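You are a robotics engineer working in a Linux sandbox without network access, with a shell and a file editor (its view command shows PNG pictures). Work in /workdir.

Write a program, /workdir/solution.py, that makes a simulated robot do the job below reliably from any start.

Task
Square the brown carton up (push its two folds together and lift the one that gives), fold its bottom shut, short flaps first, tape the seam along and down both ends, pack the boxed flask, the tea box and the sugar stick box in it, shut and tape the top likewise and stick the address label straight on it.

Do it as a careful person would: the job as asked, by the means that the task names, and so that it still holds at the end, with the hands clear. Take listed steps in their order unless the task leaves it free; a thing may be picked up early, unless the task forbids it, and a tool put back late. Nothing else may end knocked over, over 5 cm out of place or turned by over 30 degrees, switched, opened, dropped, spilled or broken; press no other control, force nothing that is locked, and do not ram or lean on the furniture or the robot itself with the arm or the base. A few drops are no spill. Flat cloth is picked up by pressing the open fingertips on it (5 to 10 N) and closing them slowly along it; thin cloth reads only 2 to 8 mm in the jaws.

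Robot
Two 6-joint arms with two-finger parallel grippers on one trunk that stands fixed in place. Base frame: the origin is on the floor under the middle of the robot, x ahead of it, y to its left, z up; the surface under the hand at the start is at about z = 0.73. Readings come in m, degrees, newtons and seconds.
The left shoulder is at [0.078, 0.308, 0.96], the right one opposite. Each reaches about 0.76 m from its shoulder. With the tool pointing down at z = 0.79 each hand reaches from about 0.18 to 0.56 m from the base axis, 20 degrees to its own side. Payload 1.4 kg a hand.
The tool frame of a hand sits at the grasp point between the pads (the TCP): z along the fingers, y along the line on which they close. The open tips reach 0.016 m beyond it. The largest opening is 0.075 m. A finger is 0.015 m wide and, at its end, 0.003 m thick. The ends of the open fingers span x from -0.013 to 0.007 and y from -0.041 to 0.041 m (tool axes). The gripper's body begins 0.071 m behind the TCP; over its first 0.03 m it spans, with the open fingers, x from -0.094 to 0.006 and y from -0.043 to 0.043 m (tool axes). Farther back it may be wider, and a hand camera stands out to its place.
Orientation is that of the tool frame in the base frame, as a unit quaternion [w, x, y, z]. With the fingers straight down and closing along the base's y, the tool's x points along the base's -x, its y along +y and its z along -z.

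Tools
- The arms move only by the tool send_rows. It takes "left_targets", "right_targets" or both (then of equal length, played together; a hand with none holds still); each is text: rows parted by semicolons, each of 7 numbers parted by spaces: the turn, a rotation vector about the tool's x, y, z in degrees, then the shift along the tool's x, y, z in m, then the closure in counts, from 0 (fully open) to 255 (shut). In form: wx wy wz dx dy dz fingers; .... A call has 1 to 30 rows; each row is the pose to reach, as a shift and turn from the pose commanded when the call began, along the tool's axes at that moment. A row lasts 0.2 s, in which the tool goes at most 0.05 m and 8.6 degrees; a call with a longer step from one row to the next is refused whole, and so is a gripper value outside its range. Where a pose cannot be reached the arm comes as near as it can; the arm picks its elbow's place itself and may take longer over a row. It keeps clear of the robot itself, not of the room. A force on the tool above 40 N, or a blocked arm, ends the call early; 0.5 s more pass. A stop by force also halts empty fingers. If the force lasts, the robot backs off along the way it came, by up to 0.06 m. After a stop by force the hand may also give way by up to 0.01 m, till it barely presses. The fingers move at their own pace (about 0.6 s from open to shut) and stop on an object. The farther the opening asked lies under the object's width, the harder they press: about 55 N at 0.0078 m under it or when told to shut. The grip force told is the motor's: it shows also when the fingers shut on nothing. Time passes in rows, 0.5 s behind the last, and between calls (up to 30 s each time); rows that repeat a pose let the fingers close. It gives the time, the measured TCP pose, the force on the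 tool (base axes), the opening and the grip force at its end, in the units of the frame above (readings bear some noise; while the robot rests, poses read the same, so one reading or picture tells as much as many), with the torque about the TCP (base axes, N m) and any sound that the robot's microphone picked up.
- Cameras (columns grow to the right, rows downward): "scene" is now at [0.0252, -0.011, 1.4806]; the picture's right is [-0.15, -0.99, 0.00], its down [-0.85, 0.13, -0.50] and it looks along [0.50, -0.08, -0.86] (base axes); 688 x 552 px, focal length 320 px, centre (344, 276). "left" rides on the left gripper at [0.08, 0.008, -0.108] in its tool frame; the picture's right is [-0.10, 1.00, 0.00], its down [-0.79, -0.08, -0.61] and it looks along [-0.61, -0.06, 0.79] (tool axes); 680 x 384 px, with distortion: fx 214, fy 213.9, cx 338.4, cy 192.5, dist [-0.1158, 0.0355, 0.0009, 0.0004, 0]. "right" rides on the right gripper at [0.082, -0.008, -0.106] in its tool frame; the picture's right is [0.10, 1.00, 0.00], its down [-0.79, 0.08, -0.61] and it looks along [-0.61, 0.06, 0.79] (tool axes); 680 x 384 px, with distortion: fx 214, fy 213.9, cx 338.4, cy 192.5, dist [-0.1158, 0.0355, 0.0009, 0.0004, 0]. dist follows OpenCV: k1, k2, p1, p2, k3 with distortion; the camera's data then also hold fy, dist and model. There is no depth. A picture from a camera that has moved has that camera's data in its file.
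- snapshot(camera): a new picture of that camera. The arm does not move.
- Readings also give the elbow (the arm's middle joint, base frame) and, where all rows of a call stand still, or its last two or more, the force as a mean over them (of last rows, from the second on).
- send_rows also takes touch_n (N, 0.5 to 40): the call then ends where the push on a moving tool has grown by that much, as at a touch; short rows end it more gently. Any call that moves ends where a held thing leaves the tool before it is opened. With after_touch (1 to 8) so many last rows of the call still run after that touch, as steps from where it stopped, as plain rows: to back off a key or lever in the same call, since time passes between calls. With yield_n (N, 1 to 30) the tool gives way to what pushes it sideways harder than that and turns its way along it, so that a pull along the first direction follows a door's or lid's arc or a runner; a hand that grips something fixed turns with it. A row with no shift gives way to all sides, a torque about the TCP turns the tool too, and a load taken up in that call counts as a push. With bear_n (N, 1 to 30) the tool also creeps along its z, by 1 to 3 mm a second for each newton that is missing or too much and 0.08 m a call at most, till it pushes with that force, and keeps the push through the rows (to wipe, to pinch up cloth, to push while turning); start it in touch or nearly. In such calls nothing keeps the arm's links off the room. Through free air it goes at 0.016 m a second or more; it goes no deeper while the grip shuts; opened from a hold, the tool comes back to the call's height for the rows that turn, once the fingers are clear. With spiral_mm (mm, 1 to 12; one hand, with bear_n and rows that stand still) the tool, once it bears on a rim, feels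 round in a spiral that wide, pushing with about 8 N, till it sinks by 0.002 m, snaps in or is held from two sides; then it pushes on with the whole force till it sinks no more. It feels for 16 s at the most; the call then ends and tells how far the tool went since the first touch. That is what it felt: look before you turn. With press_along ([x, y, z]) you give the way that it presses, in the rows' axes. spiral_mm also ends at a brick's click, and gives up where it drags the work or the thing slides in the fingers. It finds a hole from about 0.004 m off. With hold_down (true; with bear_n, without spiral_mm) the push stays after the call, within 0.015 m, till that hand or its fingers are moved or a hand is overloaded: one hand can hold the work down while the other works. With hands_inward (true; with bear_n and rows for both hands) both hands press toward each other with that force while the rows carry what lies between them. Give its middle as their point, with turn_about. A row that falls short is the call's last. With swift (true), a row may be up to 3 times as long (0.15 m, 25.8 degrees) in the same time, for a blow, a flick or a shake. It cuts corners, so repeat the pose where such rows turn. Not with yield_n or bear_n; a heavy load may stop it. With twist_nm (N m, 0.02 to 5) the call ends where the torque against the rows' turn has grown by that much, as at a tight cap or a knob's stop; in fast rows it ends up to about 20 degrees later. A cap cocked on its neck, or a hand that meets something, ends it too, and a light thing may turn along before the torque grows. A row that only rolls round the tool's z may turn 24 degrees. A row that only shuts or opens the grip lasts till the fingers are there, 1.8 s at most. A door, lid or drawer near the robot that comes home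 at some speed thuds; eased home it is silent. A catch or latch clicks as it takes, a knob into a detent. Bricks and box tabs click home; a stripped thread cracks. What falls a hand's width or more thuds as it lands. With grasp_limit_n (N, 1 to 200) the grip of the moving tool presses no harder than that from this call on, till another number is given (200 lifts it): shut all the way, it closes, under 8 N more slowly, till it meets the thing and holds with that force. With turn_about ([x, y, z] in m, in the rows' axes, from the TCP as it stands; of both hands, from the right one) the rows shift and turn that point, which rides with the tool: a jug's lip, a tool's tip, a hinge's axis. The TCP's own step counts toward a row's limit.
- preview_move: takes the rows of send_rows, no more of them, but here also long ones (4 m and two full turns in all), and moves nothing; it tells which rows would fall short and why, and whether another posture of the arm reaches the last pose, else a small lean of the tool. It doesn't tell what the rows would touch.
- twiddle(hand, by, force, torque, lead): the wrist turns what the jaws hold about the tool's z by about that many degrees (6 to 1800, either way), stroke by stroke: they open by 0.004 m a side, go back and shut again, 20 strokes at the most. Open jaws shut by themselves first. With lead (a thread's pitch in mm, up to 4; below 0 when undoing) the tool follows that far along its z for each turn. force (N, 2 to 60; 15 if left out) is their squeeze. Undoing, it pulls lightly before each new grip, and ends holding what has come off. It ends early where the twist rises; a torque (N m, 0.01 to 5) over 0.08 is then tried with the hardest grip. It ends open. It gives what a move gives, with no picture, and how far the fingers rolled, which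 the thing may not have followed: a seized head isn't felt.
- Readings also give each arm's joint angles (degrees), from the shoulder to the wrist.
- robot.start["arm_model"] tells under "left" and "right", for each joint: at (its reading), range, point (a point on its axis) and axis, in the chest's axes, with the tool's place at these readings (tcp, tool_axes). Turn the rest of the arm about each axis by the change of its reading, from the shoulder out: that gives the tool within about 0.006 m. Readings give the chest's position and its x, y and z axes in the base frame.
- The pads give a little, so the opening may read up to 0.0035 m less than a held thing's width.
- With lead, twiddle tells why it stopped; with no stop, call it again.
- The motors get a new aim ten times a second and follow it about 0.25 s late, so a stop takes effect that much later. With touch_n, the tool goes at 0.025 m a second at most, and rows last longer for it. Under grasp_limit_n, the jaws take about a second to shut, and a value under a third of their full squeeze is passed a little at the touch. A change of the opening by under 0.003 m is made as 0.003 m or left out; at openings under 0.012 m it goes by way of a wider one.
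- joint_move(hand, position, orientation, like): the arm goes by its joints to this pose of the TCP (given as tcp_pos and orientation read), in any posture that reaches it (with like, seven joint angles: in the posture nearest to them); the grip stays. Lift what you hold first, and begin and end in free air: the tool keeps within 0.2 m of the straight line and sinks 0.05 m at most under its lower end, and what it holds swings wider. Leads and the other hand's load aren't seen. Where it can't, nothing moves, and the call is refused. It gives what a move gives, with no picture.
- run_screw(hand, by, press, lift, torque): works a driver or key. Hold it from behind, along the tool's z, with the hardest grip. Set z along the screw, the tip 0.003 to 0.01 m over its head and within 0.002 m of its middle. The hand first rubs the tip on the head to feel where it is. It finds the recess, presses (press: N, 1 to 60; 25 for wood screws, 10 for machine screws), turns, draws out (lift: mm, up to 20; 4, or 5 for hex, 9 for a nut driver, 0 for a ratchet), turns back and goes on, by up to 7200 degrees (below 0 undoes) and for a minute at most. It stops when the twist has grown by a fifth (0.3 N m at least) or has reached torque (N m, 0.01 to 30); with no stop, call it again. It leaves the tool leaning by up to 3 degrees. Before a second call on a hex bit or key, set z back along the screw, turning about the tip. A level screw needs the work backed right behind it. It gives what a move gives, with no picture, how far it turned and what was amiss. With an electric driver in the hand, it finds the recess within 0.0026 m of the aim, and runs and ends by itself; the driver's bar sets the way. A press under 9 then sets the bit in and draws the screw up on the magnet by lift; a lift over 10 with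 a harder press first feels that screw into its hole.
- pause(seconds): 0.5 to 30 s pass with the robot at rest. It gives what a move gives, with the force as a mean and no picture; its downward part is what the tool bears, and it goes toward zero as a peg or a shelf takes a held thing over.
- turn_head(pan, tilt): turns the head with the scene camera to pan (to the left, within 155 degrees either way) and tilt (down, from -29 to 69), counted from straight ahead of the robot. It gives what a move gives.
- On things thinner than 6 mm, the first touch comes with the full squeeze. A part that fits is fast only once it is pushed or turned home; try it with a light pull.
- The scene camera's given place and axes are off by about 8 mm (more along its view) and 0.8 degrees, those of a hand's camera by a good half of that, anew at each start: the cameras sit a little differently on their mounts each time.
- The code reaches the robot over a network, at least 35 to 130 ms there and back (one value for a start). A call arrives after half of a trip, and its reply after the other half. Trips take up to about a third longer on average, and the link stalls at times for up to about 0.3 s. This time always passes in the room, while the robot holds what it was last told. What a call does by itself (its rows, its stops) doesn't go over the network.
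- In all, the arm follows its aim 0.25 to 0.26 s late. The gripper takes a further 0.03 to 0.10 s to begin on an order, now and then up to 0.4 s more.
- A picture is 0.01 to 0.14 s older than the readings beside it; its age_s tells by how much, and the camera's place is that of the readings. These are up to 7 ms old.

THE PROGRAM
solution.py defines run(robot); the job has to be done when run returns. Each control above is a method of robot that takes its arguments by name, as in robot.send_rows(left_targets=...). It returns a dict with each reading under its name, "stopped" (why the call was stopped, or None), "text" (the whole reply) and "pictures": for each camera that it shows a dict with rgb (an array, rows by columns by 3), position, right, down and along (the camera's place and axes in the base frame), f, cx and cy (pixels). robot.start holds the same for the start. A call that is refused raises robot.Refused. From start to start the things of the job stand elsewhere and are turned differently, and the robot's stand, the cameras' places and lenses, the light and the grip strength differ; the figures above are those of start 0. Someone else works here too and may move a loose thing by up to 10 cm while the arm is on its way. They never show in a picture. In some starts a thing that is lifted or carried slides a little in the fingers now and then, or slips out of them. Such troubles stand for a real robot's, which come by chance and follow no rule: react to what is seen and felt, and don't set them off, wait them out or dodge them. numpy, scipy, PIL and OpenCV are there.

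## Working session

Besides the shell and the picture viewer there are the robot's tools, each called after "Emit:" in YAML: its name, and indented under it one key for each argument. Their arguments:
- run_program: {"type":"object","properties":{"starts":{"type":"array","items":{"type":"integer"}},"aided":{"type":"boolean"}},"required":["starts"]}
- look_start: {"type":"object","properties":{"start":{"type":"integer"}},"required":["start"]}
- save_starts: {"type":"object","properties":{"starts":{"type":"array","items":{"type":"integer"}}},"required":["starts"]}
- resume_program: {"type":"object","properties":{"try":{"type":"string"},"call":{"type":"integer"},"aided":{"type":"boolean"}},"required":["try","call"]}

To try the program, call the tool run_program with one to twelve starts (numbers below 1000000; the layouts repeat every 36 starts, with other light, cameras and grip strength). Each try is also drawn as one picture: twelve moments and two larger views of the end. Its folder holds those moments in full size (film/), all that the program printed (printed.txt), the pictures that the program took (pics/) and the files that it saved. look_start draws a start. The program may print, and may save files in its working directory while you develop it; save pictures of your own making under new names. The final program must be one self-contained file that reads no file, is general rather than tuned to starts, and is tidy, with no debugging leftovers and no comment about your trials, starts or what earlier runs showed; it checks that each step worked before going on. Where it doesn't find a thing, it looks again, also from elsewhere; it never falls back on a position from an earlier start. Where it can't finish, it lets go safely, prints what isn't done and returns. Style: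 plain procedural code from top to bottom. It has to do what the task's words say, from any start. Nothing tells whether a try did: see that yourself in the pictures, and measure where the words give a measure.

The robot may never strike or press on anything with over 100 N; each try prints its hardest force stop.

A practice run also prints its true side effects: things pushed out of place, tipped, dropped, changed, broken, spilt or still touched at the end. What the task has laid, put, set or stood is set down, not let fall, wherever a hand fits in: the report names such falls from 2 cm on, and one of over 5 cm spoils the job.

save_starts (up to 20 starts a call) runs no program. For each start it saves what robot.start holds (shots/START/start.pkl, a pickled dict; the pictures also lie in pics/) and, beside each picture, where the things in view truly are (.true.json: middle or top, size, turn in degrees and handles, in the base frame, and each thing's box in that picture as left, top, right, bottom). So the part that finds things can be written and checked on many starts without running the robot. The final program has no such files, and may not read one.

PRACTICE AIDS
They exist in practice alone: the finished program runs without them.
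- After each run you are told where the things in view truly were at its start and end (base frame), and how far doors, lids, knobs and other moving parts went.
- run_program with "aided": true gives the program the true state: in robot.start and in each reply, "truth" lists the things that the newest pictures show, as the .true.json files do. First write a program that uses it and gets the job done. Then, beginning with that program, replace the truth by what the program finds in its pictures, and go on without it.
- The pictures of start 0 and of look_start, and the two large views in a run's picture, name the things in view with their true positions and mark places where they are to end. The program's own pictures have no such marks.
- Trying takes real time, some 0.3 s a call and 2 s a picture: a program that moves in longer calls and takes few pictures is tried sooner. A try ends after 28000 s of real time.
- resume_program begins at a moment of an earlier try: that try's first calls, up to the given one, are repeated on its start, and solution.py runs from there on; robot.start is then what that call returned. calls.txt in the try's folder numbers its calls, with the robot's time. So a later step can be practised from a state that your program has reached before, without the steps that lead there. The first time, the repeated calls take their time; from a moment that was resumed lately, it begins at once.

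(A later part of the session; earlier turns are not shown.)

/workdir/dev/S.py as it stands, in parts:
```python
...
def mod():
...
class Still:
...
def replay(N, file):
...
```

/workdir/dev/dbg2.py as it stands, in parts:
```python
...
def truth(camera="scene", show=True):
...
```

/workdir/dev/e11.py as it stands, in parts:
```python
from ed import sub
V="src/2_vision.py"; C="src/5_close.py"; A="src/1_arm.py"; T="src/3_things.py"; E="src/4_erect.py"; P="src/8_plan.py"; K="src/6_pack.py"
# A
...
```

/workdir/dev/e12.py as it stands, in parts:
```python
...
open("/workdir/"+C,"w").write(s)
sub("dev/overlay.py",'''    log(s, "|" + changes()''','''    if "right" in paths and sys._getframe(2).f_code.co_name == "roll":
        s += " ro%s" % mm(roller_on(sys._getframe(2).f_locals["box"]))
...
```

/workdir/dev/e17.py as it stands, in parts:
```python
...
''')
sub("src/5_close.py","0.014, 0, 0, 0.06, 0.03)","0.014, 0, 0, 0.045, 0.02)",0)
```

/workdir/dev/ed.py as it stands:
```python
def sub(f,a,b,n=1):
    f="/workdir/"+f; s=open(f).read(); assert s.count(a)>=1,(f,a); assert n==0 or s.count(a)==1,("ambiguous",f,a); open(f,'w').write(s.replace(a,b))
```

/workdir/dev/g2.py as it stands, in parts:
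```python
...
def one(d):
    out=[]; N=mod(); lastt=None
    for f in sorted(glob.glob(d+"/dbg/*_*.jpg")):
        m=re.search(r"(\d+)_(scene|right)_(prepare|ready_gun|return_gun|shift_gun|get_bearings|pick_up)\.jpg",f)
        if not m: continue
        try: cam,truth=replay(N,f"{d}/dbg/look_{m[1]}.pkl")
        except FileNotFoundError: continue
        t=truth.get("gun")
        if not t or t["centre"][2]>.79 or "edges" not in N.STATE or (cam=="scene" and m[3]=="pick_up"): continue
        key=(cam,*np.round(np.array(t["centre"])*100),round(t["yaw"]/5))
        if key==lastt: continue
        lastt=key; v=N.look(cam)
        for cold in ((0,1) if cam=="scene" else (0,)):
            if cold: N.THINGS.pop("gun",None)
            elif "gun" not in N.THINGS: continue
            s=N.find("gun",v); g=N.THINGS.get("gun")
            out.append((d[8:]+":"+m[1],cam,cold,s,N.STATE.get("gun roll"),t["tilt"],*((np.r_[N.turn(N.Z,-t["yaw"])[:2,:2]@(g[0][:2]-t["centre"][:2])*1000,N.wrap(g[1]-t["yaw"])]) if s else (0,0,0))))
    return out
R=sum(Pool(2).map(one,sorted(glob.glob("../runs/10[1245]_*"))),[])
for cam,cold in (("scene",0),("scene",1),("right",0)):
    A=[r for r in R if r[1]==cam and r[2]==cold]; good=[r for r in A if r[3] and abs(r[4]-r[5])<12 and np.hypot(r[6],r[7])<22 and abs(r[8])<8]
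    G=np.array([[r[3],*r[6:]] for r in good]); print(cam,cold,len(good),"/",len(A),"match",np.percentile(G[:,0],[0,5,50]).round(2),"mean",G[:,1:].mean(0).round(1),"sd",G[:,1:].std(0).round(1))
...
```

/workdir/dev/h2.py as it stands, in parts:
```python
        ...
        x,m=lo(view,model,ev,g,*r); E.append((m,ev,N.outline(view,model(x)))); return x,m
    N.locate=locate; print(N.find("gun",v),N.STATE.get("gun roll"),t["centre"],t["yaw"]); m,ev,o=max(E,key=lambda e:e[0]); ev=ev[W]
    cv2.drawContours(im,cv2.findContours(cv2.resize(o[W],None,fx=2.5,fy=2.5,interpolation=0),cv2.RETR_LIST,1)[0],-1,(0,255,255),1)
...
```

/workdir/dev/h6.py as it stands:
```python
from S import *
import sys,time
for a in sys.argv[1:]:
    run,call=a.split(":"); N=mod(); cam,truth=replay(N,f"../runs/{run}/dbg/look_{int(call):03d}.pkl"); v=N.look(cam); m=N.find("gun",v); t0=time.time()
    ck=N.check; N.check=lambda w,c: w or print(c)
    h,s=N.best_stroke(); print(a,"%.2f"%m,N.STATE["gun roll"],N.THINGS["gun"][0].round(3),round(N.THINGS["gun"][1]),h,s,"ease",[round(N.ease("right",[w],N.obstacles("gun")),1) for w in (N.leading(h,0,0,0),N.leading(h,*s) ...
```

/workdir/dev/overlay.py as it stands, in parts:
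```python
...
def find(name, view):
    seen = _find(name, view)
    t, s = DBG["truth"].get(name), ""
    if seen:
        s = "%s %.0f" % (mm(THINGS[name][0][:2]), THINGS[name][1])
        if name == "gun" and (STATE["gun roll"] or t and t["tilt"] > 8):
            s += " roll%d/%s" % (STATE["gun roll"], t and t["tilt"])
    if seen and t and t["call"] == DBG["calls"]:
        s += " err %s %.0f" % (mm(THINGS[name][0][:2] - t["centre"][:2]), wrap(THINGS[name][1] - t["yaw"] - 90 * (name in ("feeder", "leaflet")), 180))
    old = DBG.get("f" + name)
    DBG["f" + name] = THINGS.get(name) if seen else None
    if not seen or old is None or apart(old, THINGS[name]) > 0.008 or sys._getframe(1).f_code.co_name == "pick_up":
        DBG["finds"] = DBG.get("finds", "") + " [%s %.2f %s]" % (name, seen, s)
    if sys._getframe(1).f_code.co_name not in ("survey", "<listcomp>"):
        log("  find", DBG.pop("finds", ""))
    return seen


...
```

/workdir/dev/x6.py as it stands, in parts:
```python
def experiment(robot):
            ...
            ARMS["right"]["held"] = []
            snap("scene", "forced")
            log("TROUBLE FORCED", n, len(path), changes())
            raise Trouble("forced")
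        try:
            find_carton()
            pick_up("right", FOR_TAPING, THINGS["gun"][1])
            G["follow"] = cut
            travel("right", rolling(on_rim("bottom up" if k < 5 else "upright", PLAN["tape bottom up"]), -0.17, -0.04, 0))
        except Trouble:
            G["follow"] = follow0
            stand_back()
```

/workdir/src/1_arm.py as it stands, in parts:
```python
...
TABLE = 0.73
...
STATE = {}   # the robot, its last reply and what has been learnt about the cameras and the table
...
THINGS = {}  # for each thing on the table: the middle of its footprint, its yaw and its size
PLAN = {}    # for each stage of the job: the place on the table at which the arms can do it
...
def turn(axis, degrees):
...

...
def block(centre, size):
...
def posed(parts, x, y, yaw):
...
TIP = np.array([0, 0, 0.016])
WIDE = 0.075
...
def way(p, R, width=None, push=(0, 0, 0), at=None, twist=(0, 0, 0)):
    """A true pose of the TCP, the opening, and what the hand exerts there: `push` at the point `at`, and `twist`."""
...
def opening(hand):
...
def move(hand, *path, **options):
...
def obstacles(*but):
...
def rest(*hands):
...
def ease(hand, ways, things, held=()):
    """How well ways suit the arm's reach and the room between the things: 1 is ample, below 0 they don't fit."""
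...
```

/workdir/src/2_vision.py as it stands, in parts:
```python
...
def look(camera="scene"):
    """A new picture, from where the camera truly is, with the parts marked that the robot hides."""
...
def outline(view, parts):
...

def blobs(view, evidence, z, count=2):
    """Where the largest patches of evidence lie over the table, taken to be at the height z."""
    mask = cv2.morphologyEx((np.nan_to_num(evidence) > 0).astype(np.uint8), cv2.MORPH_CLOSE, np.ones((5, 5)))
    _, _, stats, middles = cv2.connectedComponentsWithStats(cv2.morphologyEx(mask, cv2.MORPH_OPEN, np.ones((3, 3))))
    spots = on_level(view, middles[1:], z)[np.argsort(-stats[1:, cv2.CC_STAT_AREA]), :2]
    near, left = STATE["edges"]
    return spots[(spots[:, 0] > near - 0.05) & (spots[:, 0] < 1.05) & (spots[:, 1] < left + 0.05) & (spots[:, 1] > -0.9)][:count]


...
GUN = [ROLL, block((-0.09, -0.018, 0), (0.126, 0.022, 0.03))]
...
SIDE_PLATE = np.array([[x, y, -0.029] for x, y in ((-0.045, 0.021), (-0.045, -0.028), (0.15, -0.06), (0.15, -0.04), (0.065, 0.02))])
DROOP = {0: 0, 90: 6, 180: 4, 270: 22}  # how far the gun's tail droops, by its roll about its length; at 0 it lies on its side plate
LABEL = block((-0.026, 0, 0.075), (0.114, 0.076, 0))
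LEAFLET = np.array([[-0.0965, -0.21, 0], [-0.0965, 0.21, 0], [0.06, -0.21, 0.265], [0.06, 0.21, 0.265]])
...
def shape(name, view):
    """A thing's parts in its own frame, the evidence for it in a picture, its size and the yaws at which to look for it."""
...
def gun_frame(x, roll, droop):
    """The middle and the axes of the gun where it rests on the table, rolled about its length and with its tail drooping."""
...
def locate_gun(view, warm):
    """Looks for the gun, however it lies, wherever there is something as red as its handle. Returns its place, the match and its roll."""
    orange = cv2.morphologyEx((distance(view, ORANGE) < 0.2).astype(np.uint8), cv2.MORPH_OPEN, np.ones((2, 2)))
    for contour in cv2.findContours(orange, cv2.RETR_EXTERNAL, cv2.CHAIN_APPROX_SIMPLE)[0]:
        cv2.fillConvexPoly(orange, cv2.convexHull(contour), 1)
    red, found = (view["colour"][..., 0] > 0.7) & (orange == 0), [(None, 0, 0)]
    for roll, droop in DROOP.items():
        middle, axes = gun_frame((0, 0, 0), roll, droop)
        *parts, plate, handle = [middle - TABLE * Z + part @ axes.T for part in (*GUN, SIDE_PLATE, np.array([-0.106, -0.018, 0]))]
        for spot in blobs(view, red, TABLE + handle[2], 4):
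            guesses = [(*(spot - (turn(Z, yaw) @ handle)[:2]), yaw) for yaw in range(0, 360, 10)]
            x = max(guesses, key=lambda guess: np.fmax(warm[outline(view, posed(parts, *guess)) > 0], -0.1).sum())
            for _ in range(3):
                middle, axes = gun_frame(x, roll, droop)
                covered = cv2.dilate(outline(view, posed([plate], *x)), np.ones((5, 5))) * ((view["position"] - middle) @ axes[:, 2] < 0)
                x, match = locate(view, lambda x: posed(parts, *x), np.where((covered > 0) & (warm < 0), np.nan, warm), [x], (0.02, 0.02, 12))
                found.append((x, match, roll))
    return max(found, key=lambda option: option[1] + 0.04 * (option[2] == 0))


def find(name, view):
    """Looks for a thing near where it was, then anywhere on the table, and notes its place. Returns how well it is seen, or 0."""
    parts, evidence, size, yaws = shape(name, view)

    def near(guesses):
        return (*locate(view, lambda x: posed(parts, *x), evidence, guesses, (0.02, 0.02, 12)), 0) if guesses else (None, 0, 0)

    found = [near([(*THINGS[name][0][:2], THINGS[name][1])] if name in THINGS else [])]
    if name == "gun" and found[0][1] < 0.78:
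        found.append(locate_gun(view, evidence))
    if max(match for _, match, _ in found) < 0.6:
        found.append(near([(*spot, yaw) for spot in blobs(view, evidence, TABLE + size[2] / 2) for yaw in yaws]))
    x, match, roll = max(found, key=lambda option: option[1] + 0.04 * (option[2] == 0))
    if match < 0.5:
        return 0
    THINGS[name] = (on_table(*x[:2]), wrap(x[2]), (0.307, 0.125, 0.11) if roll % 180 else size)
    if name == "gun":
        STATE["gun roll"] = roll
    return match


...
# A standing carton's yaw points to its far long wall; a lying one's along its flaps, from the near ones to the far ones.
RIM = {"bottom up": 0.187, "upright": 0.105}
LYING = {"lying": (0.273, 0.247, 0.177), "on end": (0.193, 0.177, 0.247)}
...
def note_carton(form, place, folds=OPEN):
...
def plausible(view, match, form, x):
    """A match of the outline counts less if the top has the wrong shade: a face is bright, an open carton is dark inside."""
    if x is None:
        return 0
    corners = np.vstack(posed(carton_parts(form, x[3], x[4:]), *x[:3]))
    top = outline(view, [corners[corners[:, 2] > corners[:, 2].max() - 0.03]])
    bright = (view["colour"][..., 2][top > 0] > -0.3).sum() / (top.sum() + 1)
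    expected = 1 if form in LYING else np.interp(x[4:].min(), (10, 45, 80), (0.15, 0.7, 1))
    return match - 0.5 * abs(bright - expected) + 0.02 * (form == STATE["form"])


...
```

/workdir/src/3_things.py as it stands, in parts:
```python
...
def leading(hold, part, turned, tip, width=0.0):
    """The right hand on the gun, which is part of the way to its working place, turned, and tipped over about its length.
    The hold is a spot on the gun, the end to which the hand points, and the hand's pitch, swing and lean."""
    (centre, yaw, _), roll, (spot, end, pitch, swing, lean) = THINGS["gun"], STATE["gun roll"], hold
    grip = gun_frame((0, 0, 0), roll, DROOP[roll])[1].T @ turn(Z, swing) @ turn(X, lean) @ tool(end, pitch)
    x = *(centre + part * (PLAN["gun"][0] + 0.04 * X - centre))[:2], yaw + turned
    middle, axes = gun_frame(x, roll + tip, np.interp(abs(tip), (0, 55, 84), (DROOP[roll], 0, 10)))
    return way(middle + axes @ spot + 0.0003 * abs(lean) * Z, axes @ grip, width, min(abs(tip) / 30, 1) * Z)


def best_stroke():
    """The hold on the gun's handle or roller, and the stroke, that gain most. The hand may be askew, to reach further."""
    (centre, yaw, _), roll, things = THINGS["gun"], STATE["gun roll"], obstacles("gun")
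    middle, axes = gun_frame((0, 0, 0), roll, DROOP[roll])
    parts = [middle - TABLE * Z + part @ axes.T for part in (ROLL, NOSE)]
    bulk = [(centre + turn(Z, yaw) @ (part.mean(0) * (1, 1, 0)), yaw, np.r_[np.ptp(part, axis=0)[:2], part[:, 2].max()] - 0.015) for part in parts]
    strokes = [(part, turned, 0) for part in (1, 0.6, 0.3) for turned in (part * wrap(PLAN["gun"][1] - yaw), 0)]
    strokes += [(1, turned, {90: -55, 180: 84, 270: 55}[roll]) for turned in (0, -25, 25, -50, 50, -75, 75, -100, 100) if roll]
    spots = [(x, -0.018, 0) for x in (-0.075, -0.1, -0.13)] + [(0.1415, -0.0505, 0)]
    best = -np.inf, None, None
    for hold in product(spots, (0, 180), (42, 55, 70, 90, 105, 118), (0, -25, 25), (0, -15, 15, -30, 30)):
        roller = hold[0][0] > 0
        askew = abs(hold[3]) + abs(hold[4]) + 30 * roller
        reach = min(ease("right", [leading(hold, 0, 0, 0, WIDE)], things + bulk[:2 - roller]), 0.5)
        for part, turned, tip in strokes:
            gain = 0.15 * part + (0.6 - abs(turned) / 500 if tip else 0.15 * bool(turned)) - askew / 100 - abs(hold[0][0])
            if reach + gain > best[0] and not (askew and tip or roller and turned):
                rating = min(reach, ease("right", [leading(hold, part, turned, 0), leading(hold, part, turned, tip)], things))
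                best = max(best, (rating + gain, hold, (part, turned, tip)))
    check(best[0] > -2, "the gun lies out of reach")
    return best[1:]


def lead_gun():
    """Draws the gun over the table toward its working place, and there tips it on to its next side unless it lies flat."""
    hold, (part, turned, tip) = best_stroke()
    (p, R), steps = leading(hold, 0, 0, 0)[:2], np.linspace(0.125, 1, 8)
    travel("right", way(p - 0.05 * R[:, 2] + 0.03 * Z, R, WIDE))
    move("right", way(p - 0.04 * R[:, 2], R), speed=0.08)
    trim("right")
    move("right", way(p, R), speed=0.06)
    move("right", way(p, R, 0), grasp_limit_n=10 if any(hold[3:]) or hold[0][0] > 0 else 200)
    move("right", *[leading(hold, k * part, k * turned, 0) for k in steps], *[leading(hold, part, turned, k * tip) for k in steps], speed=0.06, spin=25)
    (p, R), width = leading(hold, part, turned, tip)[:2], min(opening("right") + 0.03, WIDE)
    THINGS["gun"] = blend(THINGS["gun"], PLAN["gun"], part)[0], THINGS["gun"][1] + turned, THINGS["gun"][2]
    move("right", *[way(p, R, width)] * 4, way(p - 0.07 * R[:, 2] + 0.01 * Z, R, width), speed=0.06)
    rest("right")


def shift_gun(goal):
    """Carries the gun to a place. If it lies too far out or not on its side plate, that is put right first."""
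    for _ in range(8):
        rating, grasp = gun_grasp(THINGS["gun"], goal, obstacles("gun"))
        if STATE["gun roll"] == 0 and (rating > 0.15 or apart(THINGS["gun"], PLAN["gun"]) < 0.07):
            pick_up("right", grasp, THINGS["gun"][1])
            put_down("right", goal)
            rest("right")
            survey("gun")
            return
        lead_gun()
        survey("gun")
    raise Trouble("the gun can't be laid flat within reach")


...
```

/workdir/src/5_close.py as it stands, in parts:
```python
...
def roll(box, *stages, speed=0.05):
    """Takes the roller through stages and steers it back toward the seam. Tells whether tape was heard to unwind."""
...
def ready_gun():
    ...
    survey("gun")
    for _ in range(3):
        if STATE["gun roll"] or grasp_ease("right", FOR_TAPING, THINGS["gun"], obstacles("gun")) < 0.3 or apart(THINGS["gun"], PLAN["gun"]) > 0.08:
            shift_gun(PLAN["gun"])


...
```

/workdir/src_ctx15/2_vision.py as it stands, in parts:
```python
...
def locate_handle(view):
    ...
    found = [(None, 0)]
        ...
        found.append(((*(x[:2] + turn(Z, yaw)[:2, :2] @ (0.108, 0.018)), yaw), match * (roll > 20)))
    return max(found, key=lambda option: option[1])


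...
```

```bash
cd /workdir/dev; export OMP_NUM_THREADS=1 OPENBLAS_NUM_THREADS=1; python3 - <<'E'
from ed import sub
f="src/3_things.py"; v="src/2_vision.py"
sub(v,'''DROOP = {0: 0, 90: 6, 180: 4, 270: 22}  # how far the gun's tail droops, by its roll about its length; at 0 it lies on its side plate
''','''ON_PLATE = (0, 0)  # the gun's roll about its length and the droop of its tail
ATTITUDES = [ON_PLATE, (90, 6), (180, 4), (270, 22), (270, -48)]
''')
sub(v,"Returns its place, the match and its roll.","Returns its place, the match and its attitude.")
sub(v,"& (orange == 0), [(None, 0, 0)]","& (orange == 0), [(None, 0, ON_PLATE)]")
sub(v,"for roll, droop in DROOP.items():","for attitude in ATTITUDES:")
sub(v,"gun_frame((0, 0, 0), roll, droop)","gun_frame((0, 0, 0), *attitude)")
sub(v,"middle, axes = gun_frame(x, roll, droop)","middle, axes = gun_frame(x, *attitude)")
sub(v,"found.append((x, match, roll))","found.append((x, match, attitude))")
sub(v,"return max(found, key=lambda option: option[1] + 0.04 * (option[2] == 0))","return max(found, key=lambda option: option[1])")
sub(v,"(0.02, 0.02, 12)), 0) if guesses else (None, 0, 0)","(0.02, 0.02, 12)), ON_PLATE) if guesses else (None, 0, ON_PLATE)")
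sub(v,"x, match, roll = max(found, key=lambda option: option[1] + 0.04 * (option[2] == 0))","x, match, attitude = max(found, key=lambda option: option[1])")
sub(v,"(0.307, 0.125, 0.11) if roll % 180 else size","(0.307, 0.125, 0.15) if attitude[0] % 180 else size")
sub(v,'STATE["gun roll"] = roll','STATE["attitude"] = attitude')
sub(f,'''(centre, yaw, _), roll, (spot, end, pitch, swing, lean) = THINGS["gun"], STATE["gun roll"], hold
    grip = gun_frame((0, 0, 0), roll, DROOP[roll])[1].T''','''(centre, yaw, _), (roll, droop), (spot, end, pitch, swing, lean) = THINGS["gun"], STATE["attitude"], hold
    grip = gun_frame((0, 0, 0), roll, droop)[1].T''')
sub(f,'''(DROOP[roll], 0, 10)))
    return way(middle + axes @ spot + 0.0003 * abs(lean) * Z, axes @ grip, width, min(abs(tip) / 30, 1) * Z)
''','''(droop, 0, 19)))
    p, R = middle + axes @ spot, axes @ grip
    lowest = (p + R @ TIP)[2] - abs(R[2, 1]) * (width / 2 + 0.003)
    return way(p + max(TABLE + 0.003 - lowest, 0) * Z, R, width)
''')
sub(f,'''    (centre, yaw, _), roll, things = THINGS["gun"], STATE["gun roll"], obstacles("gun")
    middle, axes = gun_frame((0, 0, 0), roll, DROOP[roll])
''','''    (centre, yaw, _), (roll, droop), things = THINGS["gun"], STATE["attitude"], obstacles("gun")
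    middle, axes = gun_frame((0, 0, 0), roll, droop)
''')
sub(f,"(0, -15, 15, -30, 30)):","(0, -25, 25, -48, 48)):")
sub(f,'''                rating = min(reach, ease("right", [leading(hold, part, turned, 0), leading(hold, part, turned, tip)], things))
''','''                p, R = leading(hold, part, turned, tip)[:2]
                rating = min(reach, ease("right", [leading(hold, part, turned, 0), way(p, R, 0.05), way(p - 0.07 * R[:, 2] + 0.02 * Z, R, 0.05)], things))
''')
sub(f,'''    (p, R), steps = leading(hold, 0, 0, 0)[:2], np''','''    (p, R), steps = leading(hold, 0, 0, 0, WIDE)[:2], np''')
sub(f,'''    move("right", way(p, R, 0), grasp_limit_n=10 if any(hold[3:]) or hold[0][0] > 0 else 200)
''','''    move("right", leading(hold, 0, 0, 0, 0.055), leading(hold, 0, 0, 0), speed=0.03, grasp_limit_n=15 if any(hold[3:]) or hold[0][0] > 0 else 200)
''')
sub(f,'''    (p, R), width = leading(hold, part, turned, tip)[:2], min(opening("right") + 0.03, WIDE)
''','''    width = min(opening("right") + 0.03, WIDE)
    p, R = leading(hold, part, turned, tip, width)[:2]
''')
sub(f,'''way(p - 0.07 * R[:, 2] + 0.01 * Z, R, width), speed=0.06)
    rest("right")''','''way(p - 0.08 * R[:, 2], R, width), speed=0.06)
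    rest("right")''')
sub(f,'''STATE["gun roll"] == 0 and (rating''','''STATE["attitude"] == ON_PLATE and (rating''')
sub("src/5_close.py",'''if STATE["gun roll"] or''','''if STATE["attitude"] != ON_PLATE or''')
sub("src/5_close.py",'''STATE["gun roll"] == 0''','''STATE["attitude"] == ON_PLATE''')
sub("dev/overlay.py",'''(STATE["gun roll"] or t''','''(STATE["attitude"][0] or t''')
sub("dev/overlay.py",'''" roll%d/%s" % (STATE["gun roll"], t and t["tilt"])''','''" %s/%s" % (STATE["attitude"], t and (t["tilt"], t["centre"][2]))''')
E
sed -i 's/N.STATE\["gun roll"\]/N.STATE["attitude"]/' h6.py; sed -i 's/N.STATE.get("gun roll")/N.STATE.get("attitude",(0,))[0]/; s/abs(r\[4\]-r\[5\])<12/abs(abs((r[4]+180)%360-180)-r[5])<12/; s/10\[1245\]_/10[1245678]_/; s/\[2\]>.79/[2]>.83/' g2.py; sed -i 's/N.STATE.get("gun roll")/N.STATE.get("attitude")/' h2.py
sed -i 's/t=truth.get("gun")$/t=truth.get("gun")\n        if N.ARMS["right"]["held"]: continue/' g2.py; python3 g2.py | cut -c1-120; python3 h6.py 108_start3:{286,324,333,360,364,412,459,468,477,570,579} | sed 's/np.float64//g; s/, /,/g'; grep -n "gun flat\|gun roll" *.py ../src/*.py | cut -c1-60
```

```text
scene 0 151 / 155 match [0.66 0.72 0.79] mean [1.5 2.1 1.4] sd [2.5 4.1 1.4]
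    106_start6:162 0.77 270 90 [ -5.   5. -10.]
    106_start6:168 0.76 270 90 [-6.  4. -9.]
    107_start3:272 0.82 0 176 [ 70.   4. 179.]
    108_start3:360 0.73 0 90 [-10. -33.  17.]
scene 1 178 / 184 match [0.66 0.73 0.79] mean [1.7 2.  1.3] sd [2.6 3.9 1.3]
    104_start19:379 0.76 180 0 [-2. 10. 19.]
    106_start6:150 0.75 270 90 [-7.  4. -9.]
    106_start6:162 0.77 270 90 [ -5.   5. -10.]
    106_start6:168 0.76 270 90 [-6.  4. -9.]
    108_start3:324 0.71 270 90 [ 123.   15. -170.]
    108_start3:360 0.73 0 90 [-10. -33.  17.]
right 0 118 / 124 match [0.7  0.72 0.77] mean [1.2 3.6 0.9] sd [6.9 3.5 1. ]
    101_start7:099 0.69 0 0 [23.  2.  1.]
    102_start30:143 0.76 180 0 [ 562. -287.   -0.]
    102_start30:462 0.64 0 0 [ 6. 21.  8.]
    104_start19:402 0.83 270 0 [ 16. -11.  14.]
    107_start3:274 0.69 0 176 [  9.  13. -19.]
    108_start3:362 0.66 180 90 [-23.  41.  31.]
108_start3:286 0.81 (180,4) [ 0.609 -0.485  0.73 ] 137 ((-0.1,-0.018,0),180,42,25,0) (1,(-72.27823045766627),0) ease [(0.5),(0.5)] [ 0.402 -0.583  0.749] 0.2s
108_start3:324 0.71 (270,-48) [ 0.49  -0.346  0.73 ] -39 ((-0.1,-0.018,0),0,90,0,0) (1,0,55) ease [(-0.2),(0.5)] [ 0.373 -0.449  0.795] 0.3s
108_start3:333 0.73 (180,4) [ 0.434 -0.53   0.73 ] 108 ((-0.075,-0.018,0),180,70,0,0) (1,(-42.50439399045979),0) ease [1.0,1.0] [ 0.412 -0.56   0.75 ] 0.4s
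108_start3:360 0.73 (0,0) [ 0.439 -0.541  0.73 ] 83 ((-0.075,-0.018,0),180,55,0,0) (1,(-17.86985388919817),0) ease [1.0,1.0] [ 0.445 -0.576  0.759] 0.3s
108_start3:364 0.73 (90,6) [ 0.426 -0.567  0.73 ] 98 ((-0.075,-0.018,0),180,90,0,-25) (1,(-32.99783230201939),0) ease [1.0,1.0] [ 0.429 -0.566  0.753] 0.3s
108_start3:412 0.81 (90,6) [ 0.617 -0.366  0.73 ] 131 ((-0.075,-0.018,0),180,70,0,-48) (1,(-66.07583680152669),0) ease [1.0,1.0] [ 0.429 -0.566  0.753] 0.3s
108_start3:459 0.59 (0,0) [ 0.652 -0.311  0.73 ] 148 ((-0.075,-0.018,0),180,55,0,-48) (1,(-83.48163233727189),0) ease [(-0.9),1.0] [ 0.445 -0.576  0.759] 0.2s
108_start3:468 0.78 (270,-48) [ 0.568 -0.315  0.73 ] -177 ((-0.075,-0.018,0),180,42,0,0) (1,0,55) ease [1.0,1.0] [ 0.534 -0.481  0.795] 0.3s
108_start3:477 0.81 (270,-48) [ 0.302 -0.442  0.73 ] 161 ((-0.075,-0.018,0),180,42,0,0) (1,25,55) ease [1.0,1.0] [ 0.533 -0.477  0.795] 0.3s
108_start3:570 0.80 (0,0) [ 0.74 -0.28  0.73] 97 ((-0.075,-0.018,0),180,70,-25,-48) (1,(-31.84176251420979),0) ease [(-1.1),(0.7)] [ 0.445 -0.576  0.759] 0.2s
108_start3:579 0.74 (0,0) [ 0.756 -0.28   0.73 ] 99 ((-0.075,-0.018,0),0,90,0,-48) (1,(-34.05384360380344),0) ease [(-1.3),1.0] [ 0.445 -0.576  0.759] 0.2s
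dry.py:13:    N.begin(R()); N.THINGS.clear(); N.THINGS.updat
h7.py:6:        N.THINGS["gun"]=(g[0]+[.04,0,0],yaw,(0.307,0
sl.py:10:    print(round(N.find("gun",v),2),N.STATE["gun fla
```

```bash
cd /workdir/dev; export OMP_NUM_THREADS=1 OPENBLAS_NUM_THREADS=1; python3 - <<'E'
from ed import sub
v="src/2_vision.py"
sub(v,'''[x], (0.02, 0.02, 12))
                found.append((x, match, attitude))
''','''[x], (0.02, 0.02, 12))
                bar = outline(view, posed([tail], *x)) * ~view["hidden"]
                found.append((x, match - 0.4 * share(warm > 0, covered) - 0.3 * share(~red, bar) + 0.08 * (attitude != ON_PLATE), attitude))
''')
sub(v,'''        *parts, plate, handle = [middle - TABLE * Z + part @ axes.T for part in (*GUN, SIDE_PLATE, np.array([-0.106, -0.018, 0]))]
        for spot in blobs(view, red, TABLE + handle[2], 4):
            guesses = [(*(spot - (turn(Z, yaw) @ handle)[:2]), yaw) for yaw in range(0, 360, 10)]
''','''        *parts, plate, tail = [middle - TABLE * Z + part @ axes.T for part in (*GUN, SIDE_PLATE, block((-0.106, -0.018, 0), (0.06, 0.008, 0.012)))]
        for spot in blobs(view, red, TABLE + tail[:, 2].mean(), 4):
            guesses = [(*(spot - (turn(Z, yaw) @ tail.mean(0))[:2]), yaw) for yaw in range(0, 360, 10)]
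''')
sub(v,'''def blobs(''','''def share(pixels, region):
    """Which part of a region the pixels take up."""
    return pixels[region > 0].sum() / (np.count_nonzero(region) + 1)


def blobs(''')
sub(v," + 0.08 * (attitude != ON_PLATE), attitude",", attitude")
sub(v,'''    bright = (view["colour"][..., 2][top > 0] > -0.3).sum() / (top.sum() + 1)
''','''    bright = share(view["colour"][..., 2] > -0.3, top)
''')
E
cat > h5.py <<'E'
from S import *
import sys,time
for a in sys.argv[1:]:
    run,call=a.split(":"); N=mod(); cam,truth=replay(N,f"../runs/{run}/dbg/look_{int(call):03d}.pkl"); v=N.look(cam); t=truth.get("gun"); D=list(N.ATTITUDES); out=""
    for r in D:
        N.ATTITUDES=[r]; x,m,_=N.locate_gun(v,N.shape("gun",v)[1]); out+=" %.2f"%m
    print(a,t and (t["tilt"],t["centre"][2]),out)
E
python3 h5.py 104_start19:379 108_start3:{286,324,333,342,351,360,364,374,412,459,468,477} 107_start3:{257,272,287} 106_start6:162 102_start34:462 105_start9:431
cat > h7.py <<'E'
from S import *
N=mod(); cam,truth=replay(N,"../runs/106_start3/dbg/look_276.pkl"); v=N.look(cam); N.find("gun",v); g=N.PLAN["gun"]; N.note_carton("bottom up",N.PLAN["tape bottom up"],N.SHUT)
for att in N.ATTITUDES[1:]:
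    out=[]
    for yaw in (-150,-90,-30,20,65,110,167):
        N.THINGS["gun"]=(g[0]+[.04,0,0],yaw,(0.307,0.125,0.058)); N.STATE["attitude"]=att
        h,s=N.best_stroke(); out.append("%d: %s t%d %d |"%(yaw,list(h[1:3]),s[1],s[2]))
    print(att,*out)
E
python3 h7.py | sed 's/, /,/g'
```

```text
104_start19:379 (0, 0.759)  0.75 0.12 0.42 0.48 0.22
108_start3:286 None  0.76 0.26 0.44 0.55 0.31
108_start3:324 (90, 0.817)  0.39 0.49 0.35 0.50 0.62
108_start3:333 (176, 0.757)  0.26 0.24 0.67 0.15 0.07
108_start3:342 (176, 0.757)  0.25 0.24 0.75 0.21 0.00
108_start3:351 (176, 0.757)  0.23 0.25 0.65 0.12 0.15
108_start3:360 (90, 0.807)  0.73 0.37 0.31 0.61 0.70
108_start3:364 (90, 0.779)  0.57 0.62 0.40 0.72 0.66
108_start3:374 (90, 0.779)  0.70 0.53 0.47 0.78 0.35
108_start3:412 None  0.61 0.65 0.50 0.71 0.49
108_start3:459 None  0.39 0.26 0.20 0.35 0.21
108_start3:468 None  0.30 0.52 0.36 0.56 0.78
108_start3:477 (90, 0.817)  0.34 0.44 0.45 0.35 0.81
107_start3:257 (176, 0.757)  0.34 0.30 0.62 0.23 0.00
107_start3:272 (176, 0.757)  0.57 0.30 0.73 0.25 0.10
107_start3:287 (176, 0.757)  0.20 0.25 0.58 0.01 0.23
106_start6:162 (90, 0.771)  0.71 0.35 0.31 0.77 0.11
102_start34:462 (90, 0.776)  0.50 0.81 0.38 0.49 0.20
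105_start9:431 (176, 0.757)  0.09 0.26 0.69 0.11 0.10
(90,6) -150: [180,90] t-145 0 | -90: [0,42] t75 -55 | -30: [0,42] t25 -55 | 20: [0,42] t0 -55 | 65: [180,105] t0 -55 | 110: [180,90] t-45 0 | 167: [180,55] t-102 0 |
(180,4) -150: [180,70] t0 84 | -90: [0,105] t25 84 | -30: [0,105] t-25 84 | 20: [0,70] t45 0 | 65: [0,70] t0 0 | 110: [180,70] t100 84 | 167: [180,70] t-102 0 |
(270,22) -150: [180,90] t0 55 | -90: [0,55] t0 55 | -30: [0,42] t0 55 | 20: [0,42] t-50 55 | 65: [0,55] t-100 55 | 110: [180,70] t-45 0 | 167: [180,70] t-102 0 |
(270,-48) -150: [180,42] t25 55 | -90: [0,105] t0 55 | -30: [0,90] t0 55 | 20: [0,70] t-25 55 | 65: [0,70] t-75 55 | 110: [180,42] t75 55 | 167: [180,42] t75 55 |
```

```bash
cd /workdir; wc -l src/*.py; ls runs | tail -8
```

```text
   447 src/1_arm.py
   528 src/2_vision.py
   253 src/3_things.py
   233 src/4_erect.py
   423 src/5_close.py
    75 src/6_pack.py
    91 src/7_label.py
   145 src/8_plan.py
    63 src/9_run.py
  2258 total
105_start19
105_start2
105_start9
106_start1
106_start3
106_start6
107_start3
108_start3
```

```bash
cd /workdir; cat src/9_run.py; cat dev/h7.py
```

```text
# ---------------------------------------------------------------- the job

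STEPS = [("find the things", get_bearings, lambda: "bearings" in DONE),
         ("square the carton", square_carton, lambda: STATE["form"] != "flat" and (STATE["form"] != "lying" or STATE["shear"] > -22)),
         ("stand it bottom up", stand_bottom_up, lambda: STATE["form"] not in ("flat", "lying")),
         ("shut and tape the bottom", lambda: shut_and_tape("bottom"), lambda: "bottom taped" in DONE),
         ("lay it on its end", lay_on_end, lambda: STATE["form"] in ("on end", "upright")),
         ("stand it upright", stand_upright, lambda: STATE["form"] == "upright"),
         ("pack the flask", lambda: pack("flask"), lambda: "flask" in DONE),
         ("pack the tea", lambda: pack("tea"), lambda: "tea" in DONE),
         ("pack the sugar", lambda: pack("sugar"), lambda: "sugar" in DONE),
         ("shut and tape the top", lambda: shut_and_tape("top"), lambda: "top taped" in DONE),
         ("put the gun back", return_gun, lambda: "gun back" in DONE),
         ("stick the label on", stick_label, lambda: "label" in DONE)]
ATTEMPTS = 6


def begin(robot):
    for record in (STATE, THINGS, PLAN, DONE):
        record.clear()
    STATE.update({"robot": robot, "last": robot.start, "table colour": {}, "mount": {camera: np.zeros(6) for camera in ("scene", *HANDS)},
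                  "form": "flat", "folds": OPEN, "bent": np.zeros(4), "sealed": False, "strips": 0})
    THINGS.update(unseen=(on_table(0.6, -0.2), 0, (0.8, 1.4, 0.08)), leaflet=(on_table(0.7, -0.2), 0, (0.2, 0.8, 0.27)))
    for hand in HANDS:
        ARMS[hand] = {"offset": np.zeros(6), "shift": np.zeros(3), "trim": np.zeros(6), "held": [], "aim": read_pose(hand), "adrift": False}
        ARMS[hand].update(way=way(*read_pose(hand), WIDE), home=joints(hand))


def stand_back():
    """Frees both hands and takes them aside."""
    for action in (let_go, rest, let_go, rest):
        for hand in HANDS:
            try:
                if not at_rest(hand):
                    action(hand)
            except (Trouble, STATE["robot"].Refused) as trouble:
                print("Drawing the %s hand back: %s." % (hand, trouble))


def run(robot):
    begin(robot)
    attempts, upset = {name: 0 for name, _, _ in STEPS}, False
    while True:
        to_do = [(name, step) for name, step, done in STEPS if not done()]
        if not to_do:
            print("The carton is packed, taped and labelled.")
            return
        name, step = to_do[0]
        if attempts[name] == ATTEMPTS:
            print("Not done: %s." % ", ".join(name for name, _ in to_do))
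            return
        try:
            if upset and "bearings" in DONE:
                recognise_carton()
            else:
                step()
                attempts[name] += 1
            upset = False
        except (Trouble, robot.Refused) as trouble:
            print("Trying to %s: %s." % (name, trouble))
            attempts[name] += 1
            upset = True
            stand_back()
from S import *
N=mod(); cam,truth=replay(N,"../runs/106_start3/dbg/look_276.pkl"); v=N.look(cam); N.find("gun",v); g=N.PLAN["gun"]; N.note_carton("bottom up",N.PLAN["tape bottom up"],N.SHUT)
for att in N.ATTITUDES[1:]:
    out=[]
    for yaw in (-150,-90,-30,20,65,110,167):
        N.THINGS["gun"]=(g[0]+[.04,0,0],yaw,(0.307,0.125,0.058)); N.STATE["attitude"]=att
        h,s=N.best_stroke(); out.append("%d: %s t%d %d |"%(yaw,list(h[1:3]),s[1],s[2]))
    print(att,*out)
```

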